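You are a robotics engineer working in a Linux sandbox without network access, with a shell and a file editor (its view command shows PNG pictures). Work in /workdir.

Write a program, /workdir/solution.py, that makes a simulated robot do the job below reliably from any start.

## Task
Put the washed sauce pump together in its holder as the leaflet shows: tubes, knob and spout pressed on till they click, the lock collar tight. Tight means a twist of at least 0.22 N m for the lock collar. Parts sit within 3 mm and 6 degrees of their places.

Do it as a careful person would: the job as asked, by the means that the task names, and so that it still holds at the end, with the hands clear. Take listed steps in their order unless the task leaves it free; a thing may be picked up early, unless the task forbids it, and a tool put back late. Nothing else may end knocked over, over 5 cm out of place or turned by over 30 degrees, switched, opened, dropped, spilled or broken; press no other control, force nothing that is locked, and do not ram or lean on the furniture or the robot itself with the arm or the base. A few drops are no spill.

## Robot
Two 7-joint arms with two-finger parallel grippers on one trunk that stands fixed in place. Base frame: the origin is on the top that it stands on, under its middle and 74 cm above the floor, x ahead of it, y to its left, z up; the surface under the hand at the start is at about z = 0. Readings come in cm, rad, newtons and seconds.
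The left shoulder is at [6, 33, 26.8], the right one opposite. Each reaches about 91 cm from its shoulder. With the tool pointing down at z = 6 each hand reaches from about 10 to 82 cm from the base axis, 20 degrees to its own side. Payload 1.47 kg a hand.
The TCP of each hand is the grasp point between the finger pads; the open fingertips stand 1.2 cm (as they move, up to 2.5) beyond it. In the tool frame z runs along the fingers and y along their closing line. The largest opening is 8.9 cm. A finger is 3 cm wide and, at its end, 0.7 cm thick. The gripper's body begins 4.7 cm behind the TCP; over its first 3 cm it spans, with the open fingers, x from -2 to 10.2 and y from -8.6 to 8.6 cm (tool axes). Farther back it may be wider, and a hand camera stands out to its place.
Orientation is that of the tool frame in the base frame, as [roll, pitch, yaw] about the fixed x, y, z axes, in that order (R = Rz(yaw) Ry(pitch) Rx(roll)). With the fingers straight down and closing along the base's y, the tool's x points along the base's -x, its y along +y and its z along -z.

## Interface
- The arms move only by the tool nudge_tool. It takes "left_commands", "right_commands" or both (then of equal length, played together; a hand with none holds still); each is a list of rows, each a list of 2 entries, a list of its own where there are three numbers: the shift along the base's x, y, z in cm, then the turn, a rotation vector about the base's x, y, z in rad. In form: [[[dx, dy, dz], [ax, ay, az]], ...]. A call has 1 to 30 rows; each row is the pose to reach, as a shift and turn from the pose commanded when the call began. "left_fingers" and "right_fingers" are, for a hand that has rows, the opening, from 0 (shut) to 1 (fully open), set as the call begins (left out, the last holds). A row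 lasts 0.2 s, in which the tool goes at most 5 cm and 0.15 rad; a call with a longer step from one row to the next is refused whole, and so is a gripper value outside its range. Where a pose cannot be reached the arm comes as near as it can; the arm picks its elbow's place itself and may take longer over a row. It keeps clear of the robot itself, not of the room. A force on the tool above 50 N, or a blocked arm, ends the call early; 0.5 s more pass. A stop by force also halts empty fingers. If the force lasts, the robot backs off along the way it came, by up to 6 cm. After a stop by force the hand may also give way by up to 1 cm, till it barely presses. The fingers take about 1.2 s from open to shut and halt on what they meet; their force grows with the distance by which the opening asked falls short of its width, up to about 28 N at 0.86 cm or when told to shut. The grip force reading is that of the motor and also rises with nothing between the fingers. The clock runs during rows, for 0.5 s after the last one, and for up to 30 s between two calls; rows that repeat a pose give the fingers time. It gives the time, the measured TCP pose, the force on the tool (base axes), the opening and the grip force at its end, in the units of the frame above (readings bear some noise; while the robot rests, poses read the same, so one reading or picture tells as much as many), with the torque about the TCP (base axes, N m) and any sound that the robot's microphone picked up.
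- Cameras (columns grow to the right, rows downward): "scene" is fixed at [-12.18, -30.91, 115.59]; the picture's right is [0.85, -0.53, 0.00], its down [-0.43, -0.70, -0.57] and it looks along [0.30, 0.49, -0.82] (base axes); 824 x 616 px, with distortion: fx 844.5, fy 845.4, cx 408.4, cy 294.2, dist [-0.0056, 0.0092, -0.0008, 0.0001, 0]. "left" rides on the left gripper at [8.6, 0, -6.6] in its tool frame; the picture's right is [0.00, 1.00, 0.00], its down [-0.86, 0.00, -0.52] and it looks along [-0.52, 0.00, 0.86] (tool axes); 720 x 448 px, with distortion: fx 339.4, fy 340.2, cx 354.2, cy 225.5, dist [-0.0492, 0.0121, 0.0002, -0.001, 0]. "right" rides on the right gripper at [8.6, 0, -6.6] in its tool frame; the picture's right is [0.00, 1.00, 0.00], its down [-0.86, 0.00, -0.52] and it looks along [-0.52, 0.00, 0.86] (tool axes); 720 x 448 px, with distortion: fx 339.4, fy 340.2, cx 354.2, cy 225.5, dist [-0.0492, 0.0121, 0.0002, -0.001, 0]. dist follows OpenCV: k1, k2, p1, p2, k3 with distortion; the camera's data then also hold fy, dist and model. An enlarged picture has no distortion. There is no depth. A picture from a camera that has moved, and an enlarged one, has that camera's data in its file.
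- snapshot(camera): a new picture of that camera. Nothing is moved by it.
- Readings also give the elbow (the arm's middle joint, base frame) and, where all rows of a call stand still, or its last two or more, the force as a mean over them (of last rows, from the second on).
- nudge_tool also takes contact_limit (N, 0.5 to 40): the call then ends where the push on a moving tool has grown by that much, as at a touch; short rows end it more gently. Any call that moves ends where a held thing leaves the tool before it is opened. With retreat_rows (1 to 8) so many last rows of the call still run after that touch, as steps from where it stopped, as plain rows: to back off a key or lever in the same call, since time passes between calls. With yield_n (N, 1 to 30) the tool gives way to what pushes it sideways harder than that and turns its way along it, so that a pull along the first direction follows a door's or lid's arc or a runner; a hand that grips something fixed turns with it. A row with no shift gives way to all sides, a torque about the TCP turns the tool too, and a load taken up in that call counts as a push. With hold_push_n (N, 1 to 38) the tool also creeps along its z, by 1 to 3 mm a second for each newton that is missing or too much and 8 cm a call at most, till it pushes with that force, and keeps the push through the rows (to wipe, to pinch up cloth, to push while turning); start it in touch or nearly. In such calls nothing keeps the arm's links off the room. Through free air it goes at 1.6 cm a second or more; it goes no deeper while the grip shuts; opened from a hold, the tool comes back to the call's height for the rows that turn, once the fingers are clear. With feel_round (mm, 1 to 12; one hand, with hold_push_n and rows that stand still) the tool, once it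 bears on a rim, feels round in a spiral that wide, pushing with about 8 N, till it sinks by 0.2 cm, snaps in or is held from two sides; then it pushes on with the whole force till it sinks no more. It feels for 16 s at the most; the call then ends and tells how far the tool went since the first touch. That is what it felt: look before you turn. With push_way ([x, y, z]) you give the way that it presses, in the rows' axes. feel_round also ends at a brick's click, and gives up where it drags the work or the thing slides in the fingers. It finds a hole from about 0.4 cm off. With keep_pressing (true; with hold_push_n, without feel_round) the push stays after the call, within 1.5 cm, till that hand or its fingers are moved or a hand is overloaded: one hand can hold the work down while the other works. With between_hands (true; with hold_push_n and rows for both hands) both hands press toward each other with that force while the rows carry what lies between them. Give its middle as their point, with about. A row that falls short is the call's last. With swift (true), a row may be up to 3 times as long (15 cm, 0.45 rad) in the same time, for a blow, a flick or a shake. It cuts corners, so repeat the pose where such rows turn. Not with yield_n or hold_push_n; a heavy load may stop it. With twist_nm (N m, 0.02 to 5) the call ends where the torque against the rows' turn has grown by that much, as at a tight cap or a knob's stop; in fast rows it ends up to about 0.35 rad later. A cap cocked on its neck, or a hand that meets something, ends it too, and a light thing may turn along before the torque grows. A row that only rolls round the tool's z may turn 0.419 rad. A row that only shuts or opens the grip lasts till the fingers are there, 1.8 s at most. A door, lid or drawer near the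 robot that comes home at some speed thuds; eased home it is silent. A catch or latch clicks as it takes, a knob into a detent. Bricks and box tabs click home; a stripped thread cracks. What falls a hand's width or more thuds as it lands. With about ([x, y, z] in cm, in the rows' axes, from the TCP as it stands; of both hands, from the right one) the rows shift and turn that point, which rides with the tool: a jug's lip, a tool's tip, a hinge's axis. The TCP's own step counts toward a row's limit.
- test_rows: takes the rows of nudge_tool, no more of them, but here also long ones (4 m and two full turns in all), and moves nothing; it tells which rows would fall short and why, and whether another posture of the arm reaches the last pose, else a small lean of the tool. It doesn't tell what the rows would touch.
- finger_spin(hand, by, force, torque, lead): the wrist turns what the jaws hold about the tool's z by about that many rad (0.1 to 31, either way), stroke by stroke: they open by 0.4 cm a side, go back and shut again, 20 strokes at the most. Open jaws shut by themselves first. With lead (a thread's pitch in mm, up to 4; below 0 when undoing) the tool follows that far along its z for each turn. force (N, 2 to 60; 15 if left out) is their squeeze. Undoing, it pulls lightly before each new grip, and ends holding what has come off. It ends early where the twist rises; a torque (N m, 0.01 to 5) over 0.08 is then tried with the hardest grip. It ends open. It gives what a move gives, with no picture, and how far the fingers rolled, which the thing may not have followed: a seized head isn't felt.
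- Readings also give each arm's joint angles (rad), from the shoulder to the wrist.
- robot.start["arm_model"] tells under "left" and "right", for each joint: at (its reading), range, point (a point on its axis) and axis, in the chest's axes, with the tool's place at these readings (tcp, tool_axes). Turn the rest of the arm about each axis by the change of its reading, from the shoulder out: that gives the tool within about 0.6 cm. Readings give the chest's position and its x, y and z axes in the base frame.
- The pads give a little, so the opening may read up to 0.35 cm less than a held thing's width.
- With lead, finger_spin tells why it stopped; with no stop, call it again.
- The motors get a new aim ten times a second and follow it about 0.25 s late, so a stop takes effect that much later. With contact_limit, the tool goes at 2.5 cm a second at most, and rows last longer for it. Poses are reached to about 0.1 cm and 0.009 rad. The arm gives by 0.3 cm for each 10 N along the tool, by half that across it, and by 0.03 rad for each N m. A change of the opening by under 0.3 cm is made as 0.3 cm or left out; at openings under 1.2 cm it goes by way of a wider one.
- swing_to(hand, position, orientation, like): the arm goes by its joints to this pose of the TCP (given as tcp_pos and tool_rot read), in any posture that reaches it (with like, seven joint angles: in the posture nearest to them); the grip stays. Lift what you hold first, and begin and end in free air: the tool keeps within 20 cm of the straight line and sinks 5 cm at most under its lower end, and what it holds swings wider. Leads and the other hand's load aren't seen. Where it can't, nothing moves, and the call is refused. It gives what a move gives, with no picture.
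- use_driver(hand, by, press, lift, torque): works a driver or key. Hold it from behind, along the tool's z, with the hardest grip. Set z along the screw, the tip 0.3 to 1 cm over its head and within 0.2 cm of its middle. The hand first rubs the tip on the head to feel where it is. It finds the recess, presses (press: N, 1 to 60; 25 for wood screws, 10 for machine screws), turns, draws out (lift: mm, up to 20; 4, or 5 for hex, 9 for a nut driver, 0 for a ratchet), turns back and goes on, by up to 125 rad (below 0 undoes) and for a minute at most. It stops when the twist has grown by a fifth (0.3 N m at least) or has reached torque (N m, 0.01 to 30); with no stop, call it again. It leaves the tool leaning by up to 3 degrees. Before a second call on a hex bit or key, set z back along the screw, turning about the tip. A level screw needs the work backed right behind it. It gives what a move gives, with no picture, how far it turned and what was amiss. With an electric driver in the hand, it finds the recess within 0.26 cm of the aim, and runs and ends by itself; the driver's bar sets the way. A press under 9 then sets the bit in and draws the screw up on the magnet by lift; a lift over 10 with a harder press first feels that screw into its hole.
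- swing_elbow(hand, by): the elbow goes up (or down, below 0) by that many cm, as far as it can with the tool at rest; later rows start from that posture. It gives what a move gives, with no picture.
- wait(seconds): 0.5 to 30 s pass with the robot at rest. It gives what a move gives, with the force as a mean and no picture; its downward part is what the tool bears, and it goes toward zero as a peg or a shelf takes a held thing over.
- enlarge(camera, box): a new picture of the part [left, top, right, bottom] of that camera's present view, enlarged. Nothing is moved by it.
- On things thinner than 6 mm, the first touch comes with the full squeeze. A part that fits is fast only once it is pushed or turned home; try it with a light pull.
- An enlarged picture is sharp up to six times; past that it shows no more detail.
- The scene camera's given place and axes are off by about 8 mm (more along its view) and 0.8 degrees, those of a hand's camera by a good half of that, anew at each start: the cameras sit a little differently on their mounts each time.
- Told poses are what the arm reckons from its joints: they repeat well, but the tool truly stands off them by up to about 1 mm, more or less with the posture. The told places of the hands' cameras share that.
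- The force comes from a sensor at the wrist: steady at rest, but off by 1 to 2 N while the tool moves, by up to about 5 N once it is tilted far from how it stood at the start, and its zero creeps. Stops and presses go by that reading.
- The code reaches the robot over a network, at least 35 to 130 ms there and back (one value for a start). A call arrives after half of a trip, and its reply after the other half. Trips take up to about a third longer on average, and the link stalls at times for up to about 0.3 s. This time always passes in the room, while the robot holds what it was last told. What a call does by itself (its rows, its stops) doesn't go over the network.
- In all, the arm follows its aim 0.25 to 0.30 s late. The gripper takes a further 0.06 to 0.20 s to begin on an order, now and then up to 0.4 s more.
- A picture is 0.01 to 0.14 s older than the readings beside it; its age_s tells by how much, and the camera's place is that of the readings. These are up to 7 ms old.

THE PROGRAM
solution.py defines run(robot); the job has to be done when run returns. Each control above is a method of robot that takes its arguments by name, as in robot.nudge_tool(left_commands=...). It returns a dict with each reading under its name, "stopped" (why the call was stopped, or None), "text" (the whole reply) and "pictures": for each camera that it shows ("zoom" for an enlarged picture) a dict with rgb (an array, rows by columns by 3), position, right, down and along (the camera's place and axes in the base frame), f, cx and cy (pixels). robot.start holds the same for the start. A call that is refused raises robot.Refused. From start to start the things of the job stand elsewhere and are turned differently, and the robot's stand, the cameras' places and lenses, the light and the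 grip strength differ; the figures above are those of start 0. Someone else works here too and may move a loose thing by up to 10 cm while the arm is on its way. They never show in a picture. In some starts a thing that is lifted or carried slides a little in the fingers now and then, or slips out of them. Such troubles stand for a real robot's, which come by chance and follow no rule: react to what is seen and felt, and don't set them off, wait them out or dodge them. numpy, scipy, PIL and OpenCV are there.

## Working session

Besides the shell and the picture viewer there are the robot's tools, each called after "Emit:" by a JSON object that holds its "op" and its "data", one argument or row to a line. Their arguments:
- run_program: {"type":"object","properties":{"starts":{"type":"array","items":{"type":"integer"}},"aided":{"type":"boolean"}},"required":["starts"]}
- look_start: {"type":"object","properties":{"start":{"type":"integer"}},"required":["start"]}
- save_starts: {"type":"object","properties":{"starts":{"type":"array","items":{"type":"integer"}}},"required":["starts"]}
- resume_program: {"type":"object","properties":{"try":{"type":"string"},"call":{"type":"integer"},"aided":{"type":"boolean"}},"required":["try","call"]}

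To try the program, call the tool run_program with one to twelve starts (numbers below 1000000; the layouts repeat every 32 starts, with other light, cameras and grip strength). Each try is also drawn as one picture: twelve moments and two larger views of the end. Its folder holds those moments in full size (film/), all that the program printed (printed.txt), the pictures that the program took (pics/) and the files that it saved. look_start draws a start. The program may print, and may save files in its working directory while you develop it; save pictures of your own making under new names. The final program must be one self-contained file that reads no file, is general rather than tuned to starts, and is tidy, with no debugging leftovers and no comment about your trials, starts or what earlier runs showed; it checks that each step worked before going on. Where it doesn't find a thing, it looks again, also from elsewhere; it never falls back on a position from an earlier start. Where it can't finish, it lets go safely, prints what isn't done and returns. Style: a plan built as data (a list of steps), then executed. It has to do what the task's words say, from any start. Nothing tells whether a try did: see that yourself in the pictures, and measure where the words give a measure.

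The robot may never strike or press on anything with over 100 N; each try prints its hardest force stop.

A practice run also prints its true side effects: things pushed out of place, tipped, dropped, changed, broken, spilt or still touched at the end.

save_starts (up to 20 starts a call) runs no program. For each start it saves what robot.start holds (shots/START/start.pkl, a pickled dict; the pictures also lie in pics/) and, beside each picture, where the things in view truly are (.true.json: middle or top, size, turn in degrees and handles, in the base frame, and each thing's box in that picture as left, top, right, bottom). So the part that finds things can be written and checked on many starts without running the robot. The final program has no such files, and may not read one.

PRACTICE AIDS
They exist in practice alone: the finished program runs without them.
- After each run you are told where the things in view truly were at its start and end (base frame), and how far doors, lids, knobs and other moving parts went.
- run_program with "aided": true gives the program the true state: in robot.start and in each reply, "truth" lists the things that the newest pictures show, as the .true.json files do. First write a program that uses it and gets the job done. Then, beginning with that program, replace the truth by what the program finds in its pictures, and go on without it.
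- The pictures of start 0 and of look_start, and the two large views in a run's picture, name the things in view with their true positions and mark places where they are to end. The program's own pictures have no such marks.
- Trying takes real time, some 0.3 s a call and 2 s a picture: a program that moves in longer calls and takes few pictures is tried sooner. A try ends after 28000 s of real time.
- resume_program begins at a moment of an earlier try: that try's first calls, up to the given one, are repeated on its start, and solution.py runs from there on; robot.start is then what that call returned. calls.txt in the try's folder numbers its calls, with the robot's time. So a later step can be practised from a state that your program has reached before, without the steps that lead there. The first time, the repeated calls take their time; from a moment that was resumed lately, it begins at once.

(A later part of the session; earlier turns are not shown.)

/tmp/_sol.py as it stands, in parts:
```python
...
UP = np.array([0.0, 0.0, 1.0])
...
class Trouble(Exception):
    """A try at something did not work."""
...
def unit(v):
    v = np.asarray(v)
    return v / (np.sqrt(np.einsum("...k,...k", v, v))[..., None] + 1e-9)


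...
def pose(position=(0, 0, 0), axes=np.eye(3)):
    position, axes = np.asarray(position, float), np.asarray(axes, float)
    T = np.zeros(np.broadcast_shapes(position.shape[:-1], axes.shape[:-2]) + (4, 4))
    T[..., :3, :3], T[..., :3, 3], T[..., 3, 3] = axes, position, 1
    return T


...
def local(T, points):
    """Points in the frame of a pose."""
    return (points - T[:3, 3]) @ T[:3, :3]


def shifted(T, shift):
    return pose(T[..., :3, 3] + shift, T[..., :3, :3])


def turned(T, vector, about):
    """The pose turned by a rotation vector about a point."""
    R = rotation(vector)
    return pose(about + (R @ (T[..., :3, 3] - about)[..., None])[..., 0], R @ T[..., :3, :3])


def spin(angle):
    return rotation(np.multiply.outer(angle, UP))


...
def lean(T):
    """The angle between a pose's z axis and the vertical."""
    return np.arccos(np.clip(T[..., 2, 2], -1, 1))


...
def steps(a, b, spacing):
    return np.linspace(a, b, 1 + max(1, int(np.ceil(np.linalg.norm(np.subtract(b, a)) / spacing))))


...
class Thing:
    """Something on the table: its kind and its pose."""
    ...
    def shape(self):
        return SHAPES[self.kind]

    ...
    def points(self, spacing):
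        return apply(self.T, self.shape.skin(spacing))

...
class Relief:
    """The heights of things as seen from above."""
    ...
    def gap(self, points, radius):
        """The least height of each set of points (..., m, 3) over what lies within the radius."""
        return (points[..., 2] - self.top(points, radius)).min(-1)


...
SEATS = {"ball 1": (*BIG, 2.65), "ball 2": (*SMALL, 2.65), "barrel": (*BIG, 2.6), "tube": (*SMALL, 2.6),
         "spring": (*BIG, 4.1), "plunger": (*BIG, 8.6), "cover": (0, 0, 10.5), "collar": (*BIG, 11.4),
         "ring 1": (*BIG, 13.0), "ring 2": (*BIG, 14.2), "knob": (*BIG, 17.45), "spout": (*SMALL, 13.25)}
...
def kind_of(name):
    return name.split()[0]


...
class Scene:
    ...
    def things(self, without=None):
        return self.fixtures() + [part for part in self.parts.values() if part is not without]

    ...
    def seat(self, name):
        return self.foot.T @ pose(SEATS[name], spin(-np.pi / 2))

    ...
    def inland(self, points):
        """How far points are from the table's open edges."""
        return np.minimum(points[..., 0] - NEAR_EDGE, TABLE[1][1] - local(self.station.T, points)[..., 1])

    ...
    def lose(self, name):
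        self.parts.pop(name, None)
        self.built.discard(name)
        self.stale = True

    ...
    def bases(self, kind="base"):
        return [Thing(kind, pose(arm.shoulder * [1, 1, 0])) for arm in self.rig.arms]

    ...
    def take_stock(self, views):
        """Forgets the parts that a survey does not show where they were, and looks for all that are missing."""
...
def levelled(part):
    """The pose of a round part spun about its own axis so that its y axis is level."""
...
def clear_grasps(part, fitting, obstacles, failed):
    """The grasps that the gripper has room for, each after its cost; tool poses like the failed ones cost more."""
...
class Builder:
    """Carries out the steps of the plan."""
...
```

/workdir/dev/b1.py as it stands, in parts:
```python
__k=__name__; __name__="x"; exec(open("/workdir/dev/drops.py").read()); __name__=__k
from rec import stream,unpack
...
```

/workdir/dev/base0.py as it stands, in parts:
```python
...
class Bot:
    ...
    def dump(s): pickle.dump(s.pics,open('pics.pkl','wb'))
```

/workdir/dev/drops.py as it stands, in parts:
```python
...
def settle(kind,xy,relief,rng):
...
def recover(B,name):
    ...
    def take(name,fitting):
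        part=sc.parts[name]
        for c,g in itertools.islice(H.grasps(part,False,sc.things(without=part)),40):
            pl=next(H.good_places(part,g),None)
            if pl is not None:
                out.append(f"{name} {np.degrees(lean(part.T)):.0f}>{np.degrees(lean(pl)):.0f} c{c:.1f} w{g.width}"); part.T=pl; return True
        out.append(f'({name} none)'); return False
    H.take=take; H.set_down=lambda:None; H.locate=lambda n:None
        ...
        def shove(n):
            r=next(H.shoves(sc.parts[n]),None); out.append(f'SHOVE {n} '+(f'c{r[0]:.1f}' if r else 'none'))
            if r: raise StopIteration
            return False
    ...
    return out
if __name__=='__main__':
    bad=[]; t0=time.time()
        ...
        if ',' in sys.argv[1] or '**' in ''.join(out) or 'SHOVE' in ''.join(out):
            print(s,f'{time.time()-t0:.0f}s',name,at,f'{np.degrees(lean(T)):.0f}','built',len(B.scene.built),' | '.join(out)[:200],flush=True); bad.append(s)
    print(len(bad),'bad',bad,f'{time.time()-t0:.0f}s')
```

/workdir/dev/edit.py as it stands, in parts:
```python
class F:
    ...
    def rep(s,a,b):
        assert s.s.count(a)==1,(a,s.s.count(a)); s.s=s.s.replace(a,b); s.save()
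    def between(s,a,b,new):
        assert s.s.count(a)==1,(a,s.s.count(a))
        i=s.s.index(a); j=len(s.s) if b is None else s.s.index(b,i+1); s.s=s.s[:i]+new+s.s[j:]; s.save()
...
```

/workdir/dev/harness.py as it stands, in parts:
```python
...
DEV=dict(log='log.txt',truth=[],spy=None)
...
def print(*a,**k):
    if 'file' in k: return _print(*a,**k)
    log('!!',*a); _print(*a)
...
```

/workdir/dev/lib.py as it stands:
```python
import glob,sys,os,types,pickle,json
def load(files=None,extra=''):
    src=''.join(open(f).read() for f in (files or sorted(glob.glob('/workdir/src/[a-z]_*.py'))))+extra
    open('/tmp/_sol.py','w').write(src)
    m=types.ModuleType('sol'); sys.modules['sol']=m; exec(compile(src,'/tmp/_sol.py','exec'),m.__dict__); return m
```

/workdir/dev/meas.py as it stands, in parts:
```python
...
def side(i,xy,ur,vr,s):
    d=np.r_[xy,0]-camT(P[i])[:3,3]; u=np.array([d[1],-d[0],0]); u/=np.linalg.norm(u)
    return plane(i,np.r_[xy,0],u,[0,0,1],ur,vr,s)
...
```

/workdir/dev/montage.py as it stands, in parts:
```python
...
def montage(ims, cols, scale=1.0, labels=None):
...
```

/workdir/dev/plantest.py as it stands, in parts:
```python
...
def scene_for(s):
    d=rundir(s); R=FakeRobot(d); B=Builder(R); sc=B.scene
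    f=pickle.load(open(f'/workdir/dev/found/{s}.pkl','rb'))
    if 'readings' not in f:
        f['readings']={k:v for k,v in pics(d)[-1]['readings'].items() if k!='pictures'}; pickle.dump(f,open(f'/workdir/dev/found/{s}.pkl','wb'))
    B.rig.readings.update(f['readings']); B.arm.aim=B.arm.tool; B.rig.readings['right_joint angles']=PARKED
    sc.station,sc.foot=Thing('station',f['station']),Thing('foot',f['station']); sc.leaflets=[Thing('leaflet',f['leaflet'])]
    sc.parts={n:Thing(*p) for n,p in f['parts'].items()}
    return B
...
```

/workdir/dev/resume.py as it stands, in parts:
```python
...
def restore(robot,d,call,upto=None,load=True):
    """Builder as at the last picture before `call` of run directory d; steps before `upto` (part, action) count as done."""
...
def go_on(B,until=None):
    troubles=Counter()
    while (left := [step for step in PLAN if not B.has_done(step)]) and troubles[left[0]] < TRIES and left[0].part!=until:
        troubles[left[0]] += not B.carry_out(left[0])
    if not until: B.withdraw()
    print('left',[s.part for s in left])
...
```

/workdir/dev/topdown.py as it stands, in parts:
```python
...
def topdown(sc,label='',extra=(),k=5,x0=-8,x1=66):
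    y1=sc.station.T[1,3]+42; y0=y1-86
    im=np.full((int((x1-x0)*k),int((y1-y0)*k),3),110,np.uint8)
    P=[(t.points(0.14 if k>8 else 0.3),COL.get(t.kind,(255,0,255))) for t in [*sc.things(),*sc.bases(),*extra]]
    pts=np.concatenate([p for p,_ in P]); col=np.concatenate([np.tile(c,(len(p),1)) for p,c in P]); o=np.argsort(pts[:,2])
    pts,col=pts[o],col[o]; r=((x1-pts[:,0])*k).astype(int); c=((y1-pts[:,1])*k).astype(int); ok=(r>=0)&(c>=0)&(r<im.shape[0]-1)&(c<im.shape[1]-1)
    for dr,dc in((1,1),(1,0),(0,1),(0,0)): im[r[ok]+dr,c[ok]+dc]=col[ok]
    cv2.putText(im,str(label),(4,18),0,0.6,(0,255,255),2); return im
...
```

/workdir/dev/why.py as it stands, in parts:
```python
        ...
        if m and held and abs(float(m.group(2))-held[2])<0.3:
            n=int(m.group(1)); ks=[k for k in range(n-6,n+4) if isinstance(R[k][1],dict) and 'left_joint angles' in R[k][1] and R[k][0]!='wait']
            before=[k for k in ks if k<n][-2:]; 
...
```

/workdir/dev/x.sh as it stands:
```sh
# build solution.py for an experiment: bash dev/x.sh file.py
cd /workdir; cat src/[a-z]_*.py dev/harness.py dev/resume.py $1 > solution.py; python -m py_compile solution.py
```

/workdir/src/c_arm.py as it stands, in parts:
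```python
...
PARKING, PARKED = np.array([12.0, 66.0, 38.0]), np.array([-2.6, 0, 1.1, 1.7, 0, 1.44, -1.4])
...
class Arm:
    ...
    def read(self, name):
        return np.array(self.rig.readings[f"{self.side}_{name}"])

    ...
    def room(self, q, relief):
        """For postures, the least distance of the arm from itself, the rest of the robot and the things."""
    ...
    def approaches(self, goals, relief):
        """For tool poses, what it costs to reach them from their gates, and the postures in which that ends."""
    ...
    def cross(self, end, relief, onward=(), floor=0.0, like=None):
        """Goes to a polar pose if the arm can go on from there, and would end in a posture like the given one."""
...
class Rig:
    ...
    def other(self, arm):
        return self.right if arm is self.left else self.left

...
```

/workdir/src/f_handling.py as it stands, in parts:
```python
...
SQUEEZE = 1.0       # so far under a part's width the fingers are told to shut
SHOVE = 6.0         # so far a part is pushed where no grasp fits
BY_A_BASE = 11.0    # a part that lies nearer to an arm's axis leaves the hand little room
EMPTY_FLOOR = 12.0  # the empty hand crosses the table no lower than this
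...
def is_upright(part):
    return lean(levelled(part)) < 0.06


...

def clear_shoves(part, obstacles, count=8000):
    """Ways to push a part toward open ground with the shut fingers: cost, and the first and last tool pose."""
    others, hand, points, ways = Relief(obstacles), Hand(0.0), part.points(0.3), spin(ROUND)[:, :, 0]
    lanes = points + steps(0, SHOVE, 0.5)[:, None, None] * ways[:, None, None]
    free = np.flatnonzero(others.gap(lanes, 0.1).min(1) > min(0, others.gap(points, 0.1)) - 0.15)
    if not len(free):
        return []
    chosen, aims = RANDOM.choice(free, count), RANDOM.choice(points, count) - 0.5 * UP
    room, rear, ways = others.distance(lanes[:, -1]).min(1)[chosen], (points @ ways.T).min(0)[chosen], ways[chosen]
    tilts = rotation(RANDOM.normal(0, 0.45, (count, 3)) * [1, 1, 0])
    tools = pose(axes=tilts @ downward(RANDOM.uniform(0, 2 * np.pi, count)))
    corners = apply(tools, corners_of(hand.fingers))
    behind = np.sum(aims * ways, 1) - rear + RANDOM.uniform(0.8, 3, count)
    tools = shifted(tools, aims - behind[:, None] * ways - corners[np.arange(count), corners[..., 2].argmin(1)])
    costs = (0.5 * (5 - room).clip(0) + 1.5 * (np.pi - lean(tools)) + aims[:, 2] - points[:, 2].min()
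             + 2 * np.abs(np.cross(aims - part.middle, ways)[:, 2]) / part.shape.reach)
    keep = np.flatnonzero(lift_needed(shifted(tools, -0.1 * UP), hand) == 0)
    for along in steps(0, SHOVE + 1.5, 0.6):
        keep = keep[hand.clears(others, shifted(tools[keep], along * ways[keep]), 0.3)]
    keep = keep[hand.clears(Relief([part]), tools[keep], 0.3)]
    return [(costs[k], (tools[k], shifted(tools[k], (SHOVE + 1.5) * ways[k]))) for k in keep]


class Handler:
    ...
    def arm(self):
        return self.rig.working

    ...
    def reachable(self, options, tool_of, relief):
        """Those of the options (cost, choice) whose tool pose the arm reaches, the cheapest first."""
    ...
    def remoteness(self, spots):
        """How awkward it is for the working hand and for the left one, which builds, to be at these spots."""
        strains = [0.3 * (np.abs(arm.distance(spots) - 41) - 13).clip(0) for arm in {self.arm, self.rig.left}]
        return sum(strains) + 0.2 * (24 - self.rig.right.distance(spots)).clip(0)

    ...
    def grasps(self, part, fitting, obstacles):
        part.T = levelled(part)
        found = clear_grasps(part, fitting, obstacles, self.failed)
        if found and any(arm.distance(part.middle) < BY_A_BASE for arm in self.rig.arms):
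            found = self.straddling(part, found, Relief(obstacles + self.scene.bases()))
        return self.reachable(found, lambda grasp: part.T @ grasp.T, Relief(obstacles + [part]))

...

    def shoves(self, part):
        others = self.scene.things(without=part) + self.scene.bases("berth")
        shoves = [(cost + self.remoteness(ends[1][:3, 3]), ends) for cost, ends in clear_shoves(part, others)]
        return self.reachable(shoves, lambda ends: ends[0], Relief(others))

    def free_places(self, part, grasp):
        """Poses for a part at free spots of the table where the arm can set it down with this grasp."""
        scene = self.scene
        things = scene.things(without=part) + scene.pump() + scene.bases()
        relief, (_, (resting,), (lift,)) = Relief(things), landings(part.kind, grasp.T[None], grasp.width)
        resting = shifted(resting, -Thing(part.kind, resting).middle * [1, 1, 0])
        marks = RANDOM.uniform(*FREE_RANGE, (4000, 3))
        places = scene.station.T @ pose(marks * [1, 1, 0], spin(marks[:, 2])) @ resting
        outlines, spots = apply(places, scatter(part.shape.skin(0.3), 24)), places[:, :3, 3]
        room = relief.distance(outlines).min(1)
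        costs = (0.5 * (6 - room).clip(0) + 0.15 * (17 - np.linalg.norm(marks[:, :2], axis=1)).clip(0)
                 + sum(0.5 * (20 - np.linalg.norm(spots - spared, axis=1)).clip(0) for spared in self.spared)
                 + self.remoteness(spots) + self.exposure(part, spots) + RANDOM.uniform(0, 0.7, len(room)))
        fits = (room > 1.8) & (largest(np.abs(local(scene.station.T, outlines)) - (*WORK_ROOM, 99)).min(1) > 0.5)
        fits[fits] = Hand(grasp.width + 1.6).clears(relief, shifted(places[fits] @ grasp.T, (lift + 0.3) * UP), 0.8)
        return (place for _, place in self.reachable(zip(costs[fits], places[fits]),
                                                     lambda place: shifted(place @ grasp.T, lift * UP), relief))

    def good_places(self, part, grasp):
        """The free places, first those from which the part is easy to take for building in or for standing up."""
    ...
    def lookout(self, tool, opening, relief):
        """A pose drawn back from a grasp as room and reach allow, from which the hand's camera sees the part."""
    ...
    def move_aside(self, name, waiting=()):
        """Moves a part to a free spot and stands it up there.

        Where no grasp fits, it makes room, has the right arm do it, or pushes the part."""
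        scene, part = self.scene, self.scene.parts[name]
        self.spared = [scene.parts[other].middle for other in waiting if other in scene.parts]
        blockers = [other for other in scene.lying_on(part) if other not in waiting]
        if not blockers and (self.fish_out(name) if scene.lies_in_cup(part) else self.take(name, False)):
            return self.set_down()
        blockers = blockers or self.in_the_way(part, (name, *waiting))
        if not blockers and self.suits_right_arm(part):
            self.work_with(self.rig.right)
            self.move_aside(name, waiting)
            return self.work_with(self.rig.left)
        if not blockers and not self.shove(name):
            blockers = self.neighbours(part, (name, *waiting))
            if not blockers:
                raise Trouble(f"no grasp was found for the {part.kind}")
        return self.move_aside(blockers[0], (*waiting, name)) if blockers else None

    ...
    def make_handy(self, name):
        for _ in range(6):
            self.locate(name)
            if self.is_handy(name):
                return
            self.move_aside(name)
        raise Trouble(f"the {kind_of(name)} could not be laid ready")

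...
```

```bash
cd /workdir; cat > /tmp/ed.py <<'E'
import sys; sys.path.insert(0,'dev')
from edit import F
f=F('f_handling.py')
f.rep('''SHOVE = 6.0         # so far a part is pushed where no grasp fits
''','''SHOVES = (6.0, 2.5)     # so far a part is pushed where no grasp fits
INLAND = 18.0       # nearer to the table's edge than this, a part is only pushed away from it
''')
f.rep('def clear_shoves(part, obstacles, count=8000):','def clear_shoves(part, obstacles, length, count=8000):')
f.rep('steps(0, SHOVE, 0.5)','steps(0, length, 0.5)')
f.rep('steps(0, SHOVE + 1.5, 0.6)','steps(0, length + 1.5, 0.6)')
f.rep('(SHOVE + 1.5) * ways[k]','(length + 1.5) * ways[k]')
f.between('    def shoves(self, part):','    def free_places','''    def shoves(self, part):
        """The ways to push a part that the arm reaches and that keep it on the table, the long ones first."""
        scene = self.scene
        others, least = scene.things(without=part) + scene.bases("berth"), min(scene.inland(part.middle) + 0.5, INLAND)
        for length in SHOVES:
            shoves = [(cost + self.remoteness(end[:3, 3]), (start, end))
                      for cost, (start, end) in clear_shoves(part, others, length)
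                      if scene.inland(part.middle + (end - start)[:3, 3]) > least]
            yield from self.reachable(shoves, lambda ends: ends[0], Relief(others))

''')
f.rep('''            if not blockers:
                raise Trouble(f"no grasp was found for the {part.kind}")''','''            if not blockers:
                scene.lose(name)
                raise Trouble(f"no grasp was found for the {part.kind}")''')
E
python /tmp/ed.py
cat > dev/drops2.py <<'E'
"""drops2.py A-B: a rolling part ends anywhere on the table (often against something); can it be made handy?"""
__m2=__name__; __name__="x"; exec(open("/workdir/dev/drops.py").read()); __name__=__m2
def dropped2(seed):
    rng=np.random.default_rng(seed); B=scene_for(128+seed%32); sc=B.scene; names=list(SEATS)
    name=rng.choice(['ball 1','barrel','barrel','barrel','tube','tube','spring','plunger','ring 1','collar','knob','cover','spout']); name=str(name)
    k=names.index(name) if rng.random()<0.4 else min(2,names.index(name))
    for n in names[:k]: sc.parts[n]=Thing(kind_of(n),sc.seat(n)); sc.built.add(n)
    if k>2:
        for n in names[k:]:
            if not is_upright(sc.parts[n]): del sc.parts[n]
    sc.parts.pop(name,None)
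    relief=Relief(sc.things()+sc.bases())
    while True:
        xy=sc.station.T[:2,3]+rng.normal((0,2),(6,10))
        T=settle(kind_of(name),xy,relief,rng); p=Thing(kind_of(name),T)
        if p.points(0.3)[:,2].min()>0.1: continue
        way=spin(rng.uniform(0,7))[:,0]
        if p.kind in('barrel','tube','spring','ring') and 1.3<lean(T)<1.8: way=unit(np.cross(UP,T[:3,2]))*rng.choice([-1,1])
        far=rng.uniform(0,45) if p.kind in('barrel','tube','spring','ring','ball') else rng.uniform(0,10)
        pts=p.points(0.3); d=0
        while d<far and relief.gap(pts+(d+0.1)*way,0.1)>-0.12: d+=0.1
        p.T=shifted(T,d*way)
        if sc.inland(p.middle)>1 and local(sc.station.T,p.middle)[1]>-39 and local(sc.station.T,p.middle)[0]<33: break
    if name=='cover' and lean(T)>1.6: p.T=p.T@turned(pose(),[np.pi,0,0],p.shape.middle)
    sc.parts[name]=p; return B,name
def cached2(seed):
    f=f'/workdir/dev/found/roll{seed}.pkl'
    if not os.path.exists(f):
        B,name=dropped2(seed); pickle.dump((name,B.scene.built,{n:(p.kind,p.T) for n,p in B.scene.parts.items()}),open(f,'wb'))
    name,built,parts=pickle.load(open(f,'rb')); B=scene_for(128+seed%32); B.scene.built=built; B.scene.parts={n:Thing(*p) for n,p in parts.items()}; return B,name
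def recover2(B,name):
    sc,H,rig=B.scene,B.handler,B.rig; out=[]; q0=rig.readings['left_joint angles']
    def take(name,fitting):
        part=sc.parts[name]; rel=Relief(sc.things())
        for c,g in itertools.islice(H.grasps(part,False,sc.things(without=part)),40):
            tool=part.T@g.T
            if H.arm.approaches(np.array([H.lookout(tool,g.opening,rel),shifted(tool,2.5*UP)]),rel)[0].max()==np.inf: continue
            pl=next(H.good_places(part,g),None)
            if pl is not None:
                out.append(f"{name} {np.degrees(lean(part.T)):.0f}>{np.degrees(lean(pl)):.0f} c{c:.1f}"); part.T=pl; return True
        out.append(f'({name} none)'); return False
    def work_with(arm):
        out.append(arm.side.upper()); rig.working=arm; rig.readings[rig.other(arm).side+'_joint angles']=PARKED; rig.readings[arm.side+'_joint angles']=q0
    def shove(n):
        r=next(H.shoves(sc.parts[n]),None)
        if r:
            way=(r[1][1]-r[1][0])[:3,3]; L=np.linalg.norm(way); sc.parts[n].T=shifted(sc.parts[n].T,way*(L-1.5)/L)
        out.append(f'SHOVE {n} '+(f'{L-1.5:.0f}' if r else 'none')); return bool(r)
    H.take=take; H.set_down=lambda:None; H.locate=lambda n:None; H.work_with=work_with; H.shove=shove; sc.lose=lambda n:None
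    H.fish_out=lambda n:sc.parts[n].__setattr__("T",pose((20,sc.station.T[1,3]-30,0))) or True
    for k in range(2):
        try:
            if H.arm is rig.right: work_with(rig.left)
            H.make_handy(name); break
        except Trouble as e: out.append(f'**{e}**' if k else '!')
    return out
if __name__=='__main__':
    bad=[]; t0=time.time(); ims=[]
    for s in (range(*map(int,sys.argv[1].split('-'))) if '-' in sys.argv[1] else map(int,sys.argv[1].split(','))):
        B,name=cached2(s); p=B.scene.parts[name]; T=p.T; at=p.middle; im=topdown(B.scene,f'{s} {name}')
        out=recover2(B,name); txt=' | '.join(out)
        if ',' in sys.argv[1] or '**' in txt or 'SHOVE' in txt or 'RIGHT' in txt:
            print(s,f'{time.time()-t0:.0f}s',name,at.round(0),'foot',B.scene.station.T[:2,3].round(0),txt[:190],flush=True)
        if '**' in txt: bad.append(s); ims.append(im)
    print(len(bad),'bad',bad,f'{time.time()-t0:.0f}s')
    if ims: cv2.imwrite(f'/tmp/bad{sys.argv[1][:3]}.png',montage(ims[:12],4))
E
(timeout 560 python dev/drops2.py 0-80 > /tmp/r1.txt 2>&1 &  timeout 560 python dev/drops2.py 80-160 > /tmp/r2.txt 2>&1; wait); cat /tmp/r1.txt /tmp/r2.txt
```

```text
10 75s knob [25.  6.  2.] foot [30.  2.] (knob none) | SHOVE knob 6 | (knob none) | SHOVE knob 6 | knob 63>0 c4.2
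33 149s cover [34. 40.  2.] foot [30. 36.] (cover none) | SHOVE cover 6 | cover 29>0 c1.8
34 167s ball 1 [45. 14.  1.] foot [25.  7.] (ball 1 none) | SHOVE ball 1 2 | (ball 1 none) | SHOVE ball 1 none | cover 19>0 c1.8 | (ball 1 none) | SHOVE ball 1 none | tube 0>0 c0.0 | (ball 1 none) | SHOVE ball 1 6 | (ball 1 none) | SH
44 229s ring 1 [35.  1.  1.] foot [30.  1.] (ring 1 none) | SHOVE ring 1 6 | ring 1 0>0 c3.8
46 251s spring [28. 42.  1.] foot [30. 31.] (spring none) | SHOVE spring 6 | spring 90>180 c7.0
66 312s spout [22. -3.  3.] foot [25.  7.] (spout none) | SHOVE spout 6 | (spout none) | SHOVE spout 6 | (spout none) | SHOVE spout 6 | spout 86>90 c15.6 | spout 90>0 c9.5
68 315s spring [35. 39.  1.] foot [30. 36.] (spring none) | SHOVE spring 6 | spring 90>180 c3.8
70 318s ring 1 [35. 29.  1.] foot [30. 32.] (ring 1 none) | SHOVE ring 1 6 | ring 1 90>180 c8.8
73 338s knob [25. 38.  2.] foot [30. 32.] (knob none) | SHOVE knob 6 | (knob none) | SHOVE knob 3 | knob 16>0 c7.0
0 bad [] 346s
94 49s ball 1 [9. 0. 1.] foot [30.  1.] (ball 1 none) | SHOVE ball 1 none | cover 0>0 c0.7 | (ball 1 none) | SHOVE ball 1 none | ! | (ball 1 none) | SHOVE ball 1 none | **no grasp was found for the ball**
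137 173s spring [25. 34.  1.] foot [30. 32.] (spring none) | SHOVE spring 2 | (spring none) | SHOVE spring 6 | spring 90>180 c3.8
152 228s ring 1 [25.  5.  1.] foot [30.  1.] (ring 1 none) | SHOVE ring 1 6 | ring 1 90>180 c8.5
1 bad [94] 265s
```

```bash
cd /workdir; cat > dev/x10.py <<'E'

_co=Builder.carry_out
def _capped(s,step):
    if DEV['spy'].n>420: raise SystemExit
    return _co(s,step)
Builder.carry_out=_capped
def run(robot):
    B=restore(robot,'048_start237',178,upto=('barrel','lay_ready')); B.arm.load_width=3.6
    try: go_on(B,until='plunger')
    except SystemExit: pass
E
bash dev/x.sh dev/x10.py
```

```text
(no output)
```

Emit:
{"op": "resume_program", "data": {
  "try": "048_start237",
  "call": 178,
  "aided": true
}}

```text
start 237: the program ran to its end; ended at 750 s after 426 calls; force stops 0; side effects: none; picture: runs/050_start237/film.png
truly, at the start (base frame, cm): valve ball middle [3.4, 10.8, 0.7], turned 164.0 degrees; valve ball middle [42.8, -6.6, 0.7], turned 149.0 degrees; return spring middle [34.1, -6.5, 2.4], turned 85.0 degrees; plunger middle [31.1, 28.8, 5.8], turned 109.0 degrees; pump cover middle [53.5, 33.5, 0.4], turned -79.0 degrees; portion ring middle [24.2, 10.3, 0.6], turned -98.0 degrees; portion ring middle [46.9, 9.5, 0.6], turned 173.0 degrees; pump barrel middle [14.1, 12.6, 2.1], turned -145.0 degrees; outlet tube middle [44.5, 17.5, 6.8], turned -90.0 degrees; lock collar middle [18.4, -3.3, 0.9], turned -70.0 degrees; red knob middle [42.3, -13.0, 1.5], turned -143.0 degrees; swivel spout middle [42.0, -23.0, 1.6], turned -28.0 degrees; sauce pump leaflet middle [61.4, 1.5, 13.3], turned -90.0 degrees; valve foot middle [30.0, 1.5, 2.3], turned -90.0 degrees
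truly, at the end (base frame, cm): valve ball middle [30.0, -1.6, 3.3], turned 14.0 degrees; valve ball middle [30.0, 3.4, 3.3], turned -31.0 degrees; return spring middle [26.2, -16.7, 2.3], turned -179.0 degrees; plunger middle [31.1, 28.8, 5.8], turned 109.0 degrees; pump cover middle [13.5, -15.7, 0.4], turned -67.0 degrees; portion ring middle [24.2, 10.3, 0.6], turned -98.0 degrees; portion ring middle [46.9, 9.5, 0.6], turned 173.0 degrees; pump barrel middle [5.5, 5.4, 2.0], turned 41.0 degrees; outlet tube middle [44.5, 17.5, 6.8], turned -90.0 degrees; lock collar middle [18.4, -3.3, 0.9], turned -70.0 degrees; red knob middle [42.3, -13.0, 1.5], turned -143.0 degrees; swivel spout middle [42.0, -23.0, 1.6], turned -28.0 degrees; valve foot middle [30.0, 1.5, 2.3], turned -90.0 degrees; wide wash arm middle [23.5, -70.5, 1.2], turned -90.0 degrees; sauce pump leaflet middle [61.4, 1.5, 13.3], turned -90.0 degrees
lay ready (barrel): the barrel is not where it was
lay ready (barrel): the barrel is not where it was
lay ready (barrel): the barrel is not where it was
lay ready (barrel): no grasp was found for the barrel
```

```bash
cd /workdir; grep -v "snapshot\|shown .* views 1[0-9]\| swl \| nul [0-9]*  p [0-9.]* [-0-9.]* 3[01]" runs/050_start237/log.txt | grep -v "nul 3  p .* 29.9" | cut -c1-200 | head -90; ls runs/050_start237/pics | head -100 | tr '\n' ' '
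```

```text
== lay_ready barrel call 1 cpu 1
2 t270 nul 1  p 15.11 9.69 14.47 r -3.0 0.375 -0.738 F -0.1 -0.4 -0.8 M 0.12 0.01 -0.01 w 2.64  
3 t271 nul 1 fingers=0.63 p 15.12 9.67 14.47 r -3.0 0.375 -0.738 F 0.2 -0.8 -0.8 M 0.18 0.04 -0.02 w 5.63  
5 t273 nul 5  p 15.78 10.69 9.24 r 3.141 0.475 -0.86 F 0.3 -0.6 -0.6 M 0.12 0.05 0.0 w 5.63  
  APPROACH barrel False w 3.6 open 5.6 tilt 27
7 enlarge camera=left box=[172, 60, 558, 300]
  fit barrel q 0.03 moved [-0.03 -0.01  0.03] [0.1 0.1 0.9] at [14.14 12.52  2.09] lean 87.2 err [10.04  5.32 -0.01] tilt 87
  fit barrel q 0.03 moved [-0.03  0.04  0.  ] [-0.  -0.   0.1] at [14.12 12.56  2.05] lean 87.0 err [10.02  5.36 -0.05] tilt 87
  shown barrel 0.02 sight 0.61 views 1
!! lay ready (barrel): the barrel is not where it was
== lay_ready barrel call 7 cpu 2
8 t276 nul 6  p 15.74 10.76 29.52 r -3.14 0.469 -0.859 F -0.1 -0.3 -0.7 M 0.09 0.0 -0.03 w 5.63  
9 t277 nul 1 fingers=1.0 p 15.75 10.74 29.52 r -3.14 0.471 -0.859 F -0.2 -0.4 -0.8 M 0.1 -0.01 -0.03 w 8.88  
  SEARCH barrel 0.40 [4.16 7.08 2.05] lean 87.0 err [ 0.06 -0.12 -0.05] tilt 87
  SEARCH barrel 0.41 [4.16 7.11 2.06] lean 87.0 err [ 0.06 -0.09 -0.04] tilt 87
118 t397 nul 1 fingers=0.61 p 50.04 31.47 30.97 r -3.141 0.004 0.787 F -0.2 0.0 -0.2 M 0.02 -0.04 0.0 w 5.41  
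  APPROACH barrel False None
125 t411 nul 1 fingers=0.0 p 15.14 5.5 29.96 r -3.141 0.0 -0.288 F -0.4 -0.5 -0.2 M 0.09 -0.07 0.01 w 0.0  
127 t414 nul 12  p -2.3 11.71 8.73 r -3.044 -0.009 0.637 F -0.3 -0.2 0.2 M 0.05 -0.06 0.0 w 0.0  
128 t417 nul 10 limit=4 p -2.23 11.73 4.8 r -3.046 -0.007 0.637 F -0.5 -0.2 -0.2 M 0.04 -0.09 0.0 w 0.0  
129 t422 nul 25 limit=7 p 5.28 11.72 4.69 r -3.046 -0.007 0.637 F 0.0 -0.1 0.1 M 0.1 -0.02 0.0 w 0.0  
130 t423 nul 1  p 4.75 11.69 4.7 r -3.046 -0.007 0.635 F -0.2 -0.4 -0.2 M 0.06 -0.04 0.0 w 0.0  
131 t424 nul 2  p 4.76 11.72 8.79 r -3.049 -0.005 0.637 F 0.0 -0.5 -0.1 M 0.07 0.0 -0.01 w 0.0  
132 t426 nul 6  p 4.71 11.74 29.52 r -3.047 -0.005 0.637 F -0.3 -0.3 -0.2 M 0.05 -0.04 -0.01 w 0.0  
133 t428 nul 1 fingers=1.0 p 4.71 11.73 29.51 r -3.046 -0.007 0.637 F -0.4 -0.1 -0.2 M 0.02 -0.07 -0.01 w 8.88  
  SEARCH barrel 0.22 [ 13.72 -12.66   2.06] lean 87.0 err [  8.22 -18.06   0.06] tilt 87
  SEARCH barrel 0.34 [-2.59 35.87  4.95] lean 180.0 err [-8.09 30.47  2.95] tilt 87
246 t557 nul 8  p -6.39 35.86 16.74 r 3.128 0.739 3.125 F -0.2 -0.1 -0.5 M -0.01 -0.08 0.01 w 8.88  
  APPROACH barrel False w 3.6 open 8.9 tilt 42
248 enlarge camera=left box=[197, 145, 525, 348]
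  fit barrel q 0.18 moved [ 0.04 -0.11  0.2 ] [-0.5 -0.4  0.9] at [ 1.85 35.7  12.37] lean 62.2 err [-3.65 30.3  10.37] tilt 87
  shown barrel 0.16 sight 0.50 views 1
!! lay ready (barrel): the barrel is not where it was
== lay_ready barrel call 248 cpu 27
250 t560 nul 8  p -22.24 39.53 30.03 r 3.14 -0.002 3.127 F -0.2 -0.2 -0.3 M 0.04 -0.04 0.01 w 8.88  
  SEARCH barrel 0.29 [ 14.53 -14.38   2.06] lean 87.0 err [  9.03 -19.78   0.06] tilt 87
  SEARCH barrel 0.32 [-2.21 35.86  5.2 ] lean 169.2 err [-7.71 30.46  3.2 ] tilt 87
360 test left left hand would fall short: row 13, 14 (row 13: the arm would meet the robot's body; short by 0.9 cm and 0.0 rad; no clear posture reaches the last pose from here; it does with the tool 
361 test left left hand would fall short: row 12 (row 12: the arm would meet the robot's body; short by 1.1 cm and 0.0 rad; no clear posture reaches the last pose from here; it does with the tool turn
365 test left left hand would fall short: row 12 (row 12: the arm would meet the robot's body; short by 1.3 cm and 0.0 rad; no clear posture reaches the last pose from here; it does with the tool turn
367 t692 nul 11  p -5.67 38.29 12.23 r -2.993 0.882 2.751 F -0.2 -0.1 0.0 M -0.03 -0.01 0.04 w 8.88  
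  APPROACH barrel False w 3.6 open 8.9 tilt 51
369 enlarge camera=left box=[113, 5, 622, 322]
  fit barrel q 0.23 moved [ 0.12 -0.06  0.05] [-0.6  0.7  0.1] at [-2.09 35.81  5.25] lean 168.5 err [-7.59 30.41  3.25] tilt 87
  shown barrel 0.16 sight 0.47 views 1
!! lay ready (barrel): the barrel is not where it was
== lay_ready barrel call 369 cpu 43
371 t696 nul 9  p -20.45 44.94 30.01 r 3.14 0.002 2.682 F -0.4 -0.2 -0.2 M 0.03 -0.07 0.01 w 8.88  
  SEARCH barrel 0.31 [ -3.12 -35.87   5.2 ] lean 151.2 err [ -8.62 -41.27   3.2 ] tilt 87
  APPROACH barrel False None
!! lay ready (barrel): no grasp was found for the barrel
214_zoom.json 214_zoom.png 224_left.json 224_left.png 228_left.json 228_left.png 233_left.json 233_left.png 240_left.json 240_left.png 244_left.json 244_left.png 248_left.json 248_left.png 253_left.json 253_left.png 257_left.json 257_left.png 261_left.json 261_left.png 265_left.json 265_left.png 273_left.json 273_left.png 277_left.json 277_left.png 281_left.json 281_left.png 286_left.json 286_left.png 293_left.json 293_left.png 297_left.json 297_left.png 301_left.json 301_left.png 306_left.json 306_left.png 310_left.json 310_left.png 314_left.json 314_left.png 318_left.json 318_left.png 322_left.json 322_left.png 327_left.json 327_left.png 331_left.json 331_left.png 356_left.json 356_left.png 360_left.json 360_left.png 364_left.json 364_left.png 371_left.json 371_left.png 375_left.json 375_left.png 380_left.json 380_left.png 384_left.json 384_left.png 388_left.json 388_left.png 392_left.json 392_left.png 396_left.json 396_left.png 403_left.json 403_left.png 408_left.json 408_left.png 412_left.json 412_left.png 416_left.json 416_left.png 423_left.json 423_left.png 428_left.json 428_left.png 432_left.json 432_left.png 436_left.json 436_left.png 440_left.json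 440_left.png 444_left.json 444_left.png 448_left.json 448_left.png 452_left.json 452_left.png 457_left.json 457_left.png 461_left.json 461_left.png 468_zoom.json 468_zoom.png 
```

```bash
cd /workdir; awk '($1>=116 && $1<=126)' runs/050_start237/log.txt | cut -c1-260; cat > /tmp/d237.py <<'E'
import sys; sys.path.insert(0,'dev')
import lib,rec,numpy as np,itertools,time
np.set_printoptions(precision=2,suppress=True,linewidth=200)
S=lib.load(); R=rec.Run('runs/048_start237',S)
ns=[n for n in sorted(R.states) if 178<n<=238]
views=[R.at(n)[1] for n in ns]
B,v,truth=R.at(238); sc=B.scene; H=B.handler; sc.unfound['barrel']=1; sc.take_stock(views)
p=sc.parts['barrel']; print(p.middle,p.T[:3,2]); relief=S.Relief(sc.things()); ob=sc.things(without=p)
p.T=S.levelled(p)
g=sorted(S.clear_grasps(p,False,ob,[]),key=lambda x:x[0]); print(len(g))
for c,gr in g[:40]:
    tool=p.T@gr.T; lo=H.lookout(tool,gr.opening,relief)
    costs,q=H.arm.approaches(np.array([lo,S.shifted(tool,2.5*S.UP),tool]),relief)
    print(f'{c:.1f}',tool[:3,3],'z',tool[:3,2],'x',tool[:3,0],costs,H.arm.room(q,relief),q[-1])
import pickle; pickle.dump({n:(p.kind,p.T) for n,p in sc.parts.items()},open('/tmp/p237.pkl','wb'))
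E
python /tmp/d237.py; python - <<'E'
import cv2,glob
fs=['/workdir/runs/050_start237/pics/%s_left.png'%k for k in ('240','244','248','253','257','261','265','273','277')]
import numpy as np
im=[cv2.resize(cv2.imread(f),None,fx=.66,fy=.66) for f in fs]
cv2.imwrite('/tmp/m.png',np.vstack([np.hstack(im[i:i+3]) for i in (0,3,6)]))
E
```

```text
117 snapshot camera=left
118 t397 nul 1 fingers=0.61 p 50.04 31.47 30.97 r -3.141 0.004 0.787 F -0.2 0.0 -0.2 M 0.02 -0.04 0.0 w 5.41  
120 t399 nul 3  p 47.97 31.5 30.03 r 3.14 0.004 0.787 F -0.3 -0.5 -0.2 M 0.08 -0.06 0.0 w 5.41  
121 t403 swl 0  p 15.12 5.48 30.0 r 3.142 0.002 2.861 F 0.1 -0.3 0.0 M 0.05 0.01 0.0 w 5.41  
123 t404 nul 3  p 15.15 5.48 30.01 r 3.141 0.0 2.864 F 0.0 -0.3 -0.1 M 0.04 0.0 0.01 w 5.41  
124 t408 swl 0  p 15.15 5.5 29.98 r -3.14 0.0 -0.286 F -0.3 -0.6 -0.3 M 0.1 -0.05 0.01 w 5.41  
125 t411 nul 1 fingers=0.0 p 15.14 5.5 29.96 r -3.141 0.0 -0.288 F -0.4 -0.5 -0.2 M 0.09 -0.07 0.01 w 0.0  
[4.56 7.29 2.37] [-0.63  0.77 -0.04]
39
3.4 [ 0.59 12.15  3.  ] z [ 0.46 -0.57 -0.68] x [ 0.43 -0.53  0.73] [inf inf inf] [-1.28 -1.28 -1.69] [ 1.52 -0.72  1.59  3.1   0.03  0.37  2.03]
3.4 [ 0.76 11.94  3.5 ] z [ 0.34 -0.41 -0.85] x [-0.54  0.66 -0.53] [inf inf inf] [1.63 1.63 0.8 ] [ 1.83 -0.78  0.97  3.1   0.15  0.43 -1.56]
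3.4 [ 0.76 11.94  3.5 ] z [ 0.34 -0.41 -0.85] x [ 0.54 -0.66  0.53] [inf inf inf] [1.63 1.63 0.8 ] [ 1.83 -0.78  0.97  3.1   0.15  0.44  1.58]
4.4 [ 0.51 12.24  3.37] z [ 0.34 -0.41 -0.85] x [ 0.54 -0.66  0.53] [inf inf inf] [1.53 1.53 0.71] [ 1.85 -0.77  0.98  3.1   0.16  0.44  1.6 ]
4.4 [ 0.51 12.24  3.37] z [ 0.34 -0.41 -0.85] x [-0.54  0.66 -0.53] [inf inf inf] [1.53 1.53 0.71] [ 1.85 -0.77  0.98  3.1   0.16  0.44 -1.54]
7.1 [4.53 8.29 4.61] z [ 0.32 -0.68 -0.66] x [ 0.57 -0.41  0.71] [inf inf inf] [-6.82 -6.82 -6.58] [ 2.99 -0.87  2.85  3.1   2.11  1.47  2.26]
8.1 [4.98 8.64 4.38] z [ 0.19 -0.79 -0.59] x [ 0.71 -0.31  0.64] [inf inf inf] [-3.45 -3.45 -1.23] [ 2.99 -0.41  2.98  3.1   2.16  1.22  2.88]
8.2 [5.41 8.19 4.48] z [-0.   -0.68 -0.73] x [-0.73  0.5  -0.47] [inf inf inf] [-0.24 -0.24 -4.56] [ 2.99 -1.96  1.22  3.1   0.29  2.01 -1.47]
10.4 [ 1.13 11.49  3.65] z [ 0.19 -0.23 -0.96] x [-0.61  0.74 -0.29] [1.05  inf  inf] [4.25 3.09 1.82] [ 1.69 -0.66  0.56  3.1   0.13  0.38 -1.98]
10.6 [ 1.32 11.26  4.2 ] z [ 0.02 -0.03 -1.  ] x [-0.63  0.77 -0.04] [1.48  inf  inf] [3.19 2.86 2.63] [ 1.64 -0.49  0.25  3.1   0.19  0.48 -2.33]
10.8 [ 1.39 11.17  3.91] z [ 0.02 -0.03 -1.  ] x [-0.63  0.77 -0.04] [1.52  inf  inf] [3.15 2.77 2.5 ] [ 1.63 -0.47  0.25  3.1   0.19  0.46 -2.33]
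10.8 [ 1.01 11.63  3.91] z [ 0.19 -0.23 -0.96] x [ 0.61 -0.74  0.29] [1.03  inf  inf] [ 4.33  0.56 -1.13] [ 1.72 -0.69  0.56  3.1   0.15  0.41  1.16]
10.8 [ 1.13 11.49  3.65] z [ 0.19 -0.23 -0.96] x [ 0.61 -0.74  0.29] [1.05  inf  inf] [ 4.24  0.33 -1.15] [ 1.69 -0.66  0.56  3.1   0.13  0.38  1.16]
10.8 [ 1.01 11.63  3.91] z [ 0.19 -0.23 -0.96] x [-0.61  0.74 -0.29] [1.03  inf  inf] [4.34 3.36 2.08] [ 1.72 -0.69  0.56  3.1   0.15  0.41 -1.98]
11.6 [ 1.06 11.57  4.29] z [ 0.02 -0.03 -1.  ] x [-0.63  0.77 -0.04] [1.3 inf inf] [3.52 3.01 2.73] [ 1.65 -0.51  0.26  3.1   0.2   0.49 -2.32]
11.7 [ 1.74 11.45  3.85] z [-0.18 -0.19 -0.97] x [-0.63  0.77 -0.04] [inf inf inf] [ 0.1   0.1  -1.54] [ 1.69 -0.89  0.    3.1   0.33  0.49 -2.62]
11.8 [ 0.75 11.95  3.89] z [ 0.19 -0.23 -0.96] x [ 0.61 -0.74  0.29] [1.03  inf  inf] [ 4.27  0.66 -1.13] [ 1.75 -0.72  0.56  3.1   0.16  0.43  1.17]
11.8 [ 0.75 11.95  3.89] z [ 0.19 -0.23 -0.96] x [-0.61  0.74 -0.29] [1.03  inf  inf] [4.27 3.32 2.54] [ 1.75 -0.72  0.56  3.1   0.16  0.43 -1.97]
12.1 [ 1.73 11.59  4.13] z [-0.18 -0.19 -0.97] x [-0.63  0.77 -0.04] [inf inf inf] [ 0.5   0.5  -1.08] [ 1.68 -0.96  0.01  3.1   0.32  0.55 -2.6 ]
12.1 [ 1.43 11.73  3.6 ] z [-0.01 -0.39 -0.92] x [ 0.66 -0.7   0.29] [inf inf inf] [ 2.52  2.52 -0.2 ] [ 2.73 -1.96  0.67  3.1   0.25  1.73  1.38]
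12.1 [ 1.43 11.73  3.6 ] z [-0.01 -0.39 -0.92] x [-0.66  0.7  -0.29] [inf inf inf] [ 2.52  2.52 -0.2 ] [ 2.73 -1.96  0.67  3.1   0.25  1.73 -1.76]
12.1 [ 0.83 11.25  3.6 ] z [ 0.38 -0.07 -0.92] x [-0.55  0.78 -0.29] [0.69 1.04 1.28] [3.86 3.66 3.31] [ 1.42 -0.39  0.77  3.02 -0.19  0.56 -1.76]
12.5 [ 1.36 11.92  3.85] z [-0.01 -0.39 -0.92] x [ 0.66 -0.7   0.29] [inf inf inf] [ 2.4   2.4  -0.62] [ 2.76 -1.96  0.67  3.1   0.24  1.75  1.4 ]
12.5 [ 1.36 11.92  3.85] z [-0.01 -0.39 -0.92] x [-0.66  0.7  -0.29] [inf inf inf] [ 2.4   2.4  -0.61] [ 2.76 -1.96  0.67  3.1   0.24  1.75 -1.74]
12.5 [ 0.66 11.35  3.85] z [ 0.38 -0.07 -0.92] x [-0.55  0.78 -0.29] [0.64 1.01 1.24] [3.91 3.7  3.36] [ 1.44 -0.4   0.76  3.02 -0.17  0.58 -1.77]
13.1 [ 1.49 11.92  4.22] z [-0.18 -0.19 -0.97] x [-0.63  0.77 -0.04] [inf inf inf] [ 1.29  1.29 -0.33] [ 1.67 -1.07  0.03  3.1   0.31  0.63 -2.57]
13.5 [ 1.1  12.24  3.83] z [-0.01 -0.39 -0.92] x [ 0.66 -0.7   0.29] [inf inf inf] [ 1.77  1.77 -2.09] [ 2.91 -1.96  0.73  3.1   0.25  1.83  1.48]
13.5 [ 1.1  12.24  3.83] z [-0.01 -0.39 -0.92] x [-0.66  0.7  -0.29] [inf inf inf] [ 1.77  1.77 -2.09] [ 2.91 -1.96  0.73  3.1   0.25  1.83 -1.66]
13.5 [ 0.4  11.67  3.83] z [ 0.38 -0.07 -0.92] x [-0.55  0.78 -0.29] [0.59 0.96 1.3 ] [4.19 3.8  3.29] [ 1.46 -0.41  0.77  3.03 -0.15  0.58 -1.76]
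13.9 [ 2.11 11.89  3.93] z [-0.37 -0.34 -0.87] x [ 0.63 -0.77  0.04] [inf inf inf] [ 0.23  0.23 -3.08] [ 0.45 -1.96 -0.65  3.1   0.05  1.88  0.1 ]
13.9 [ 2.11 11.89  3.93] z [-0.37 -0.34 -0.87] x [-0.63  0.77 -0.04] [inf inf inf] [-2.91 -2.91 -5.69] [ 0.45 -1.96 -0.65  3.1   0.05  1.88 -3.04]
14.1 [ 0.64 11.22  4.22] z [ 0.22  0.14 -0.97] x [-0.63  0.77 -0.04] [1.8  2.27 2.38] [0.99 0.91 0.84] [ 1.52 -0.3   0.47  2.93 -0.04  0.69 -2.04]
14.4 [ 2.51 11.51  4.07] z [-0.52 -0.13 -0.85] x [-0.52  0.84  0.19] [8.76  inf  inf] [5.25 3.58 3.27] [ 1.83 -0.49 -0.63  3.1   0.6   0.51 -3.38]
14.6 [ 1.91 11.51  4.47] z [-0.34  0.01 -0.94] x [-0.57  0.8   0.21] [1.61 2.28 2.62] [3.68 3.14 3.18] [ 1.72 -0.45 -0.22  3.1   0.46  0.57 -2.95]
14.9 [ 1.89 12.24  4.  ] z [-0.37 -0.34 -0.87] x [ 0.63 -0.77  0.04] [inf inf inf] [-0.59 -0.59 -4.51] [ 0.33 -1.96 -0.7   3.1   0.03  1.97  0.06]
14.9 [ 1.89 12.24  4.  ] z [-0.37 -0.34 -0.87] x [-0.63  0.77 -0.04] [inf inf inf] [-3.6  -3.6  -5.24] [ 0.33 -1.96 -0.7   3.1   0.03  1.97 -3.08]
15.4 [ 2.35 11.86  4.23] z [-0.52 -0.13 -0.85] x [-0.52  0.84  0.19] [8.75  inf  inf] [4.91 3.84 3.11] [ 1.8  -0.53 -0.61  3.1   0.56  0.53 -3.35]
16.4 [ 2.78 11.4   4.32] z [-0.63  0.09 -0.77] x [-0.36  0.84  0.4 ] [8.85  inf  inf] [5.3  3.68 2.91] [ 1.75 -0.16 -0.56  2.9   0.69  0.88 -3.4 ]
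16.4 [5.41 8.19 4.48] z [-0.   -0.68 -0.73] x [ 0.73 -0.5   0.47] [inf inf inf] [-0.22 -0.22 -4.54] [ 2.99 -1.96  1.22  3.1   0.29  2.01  1.67]
```

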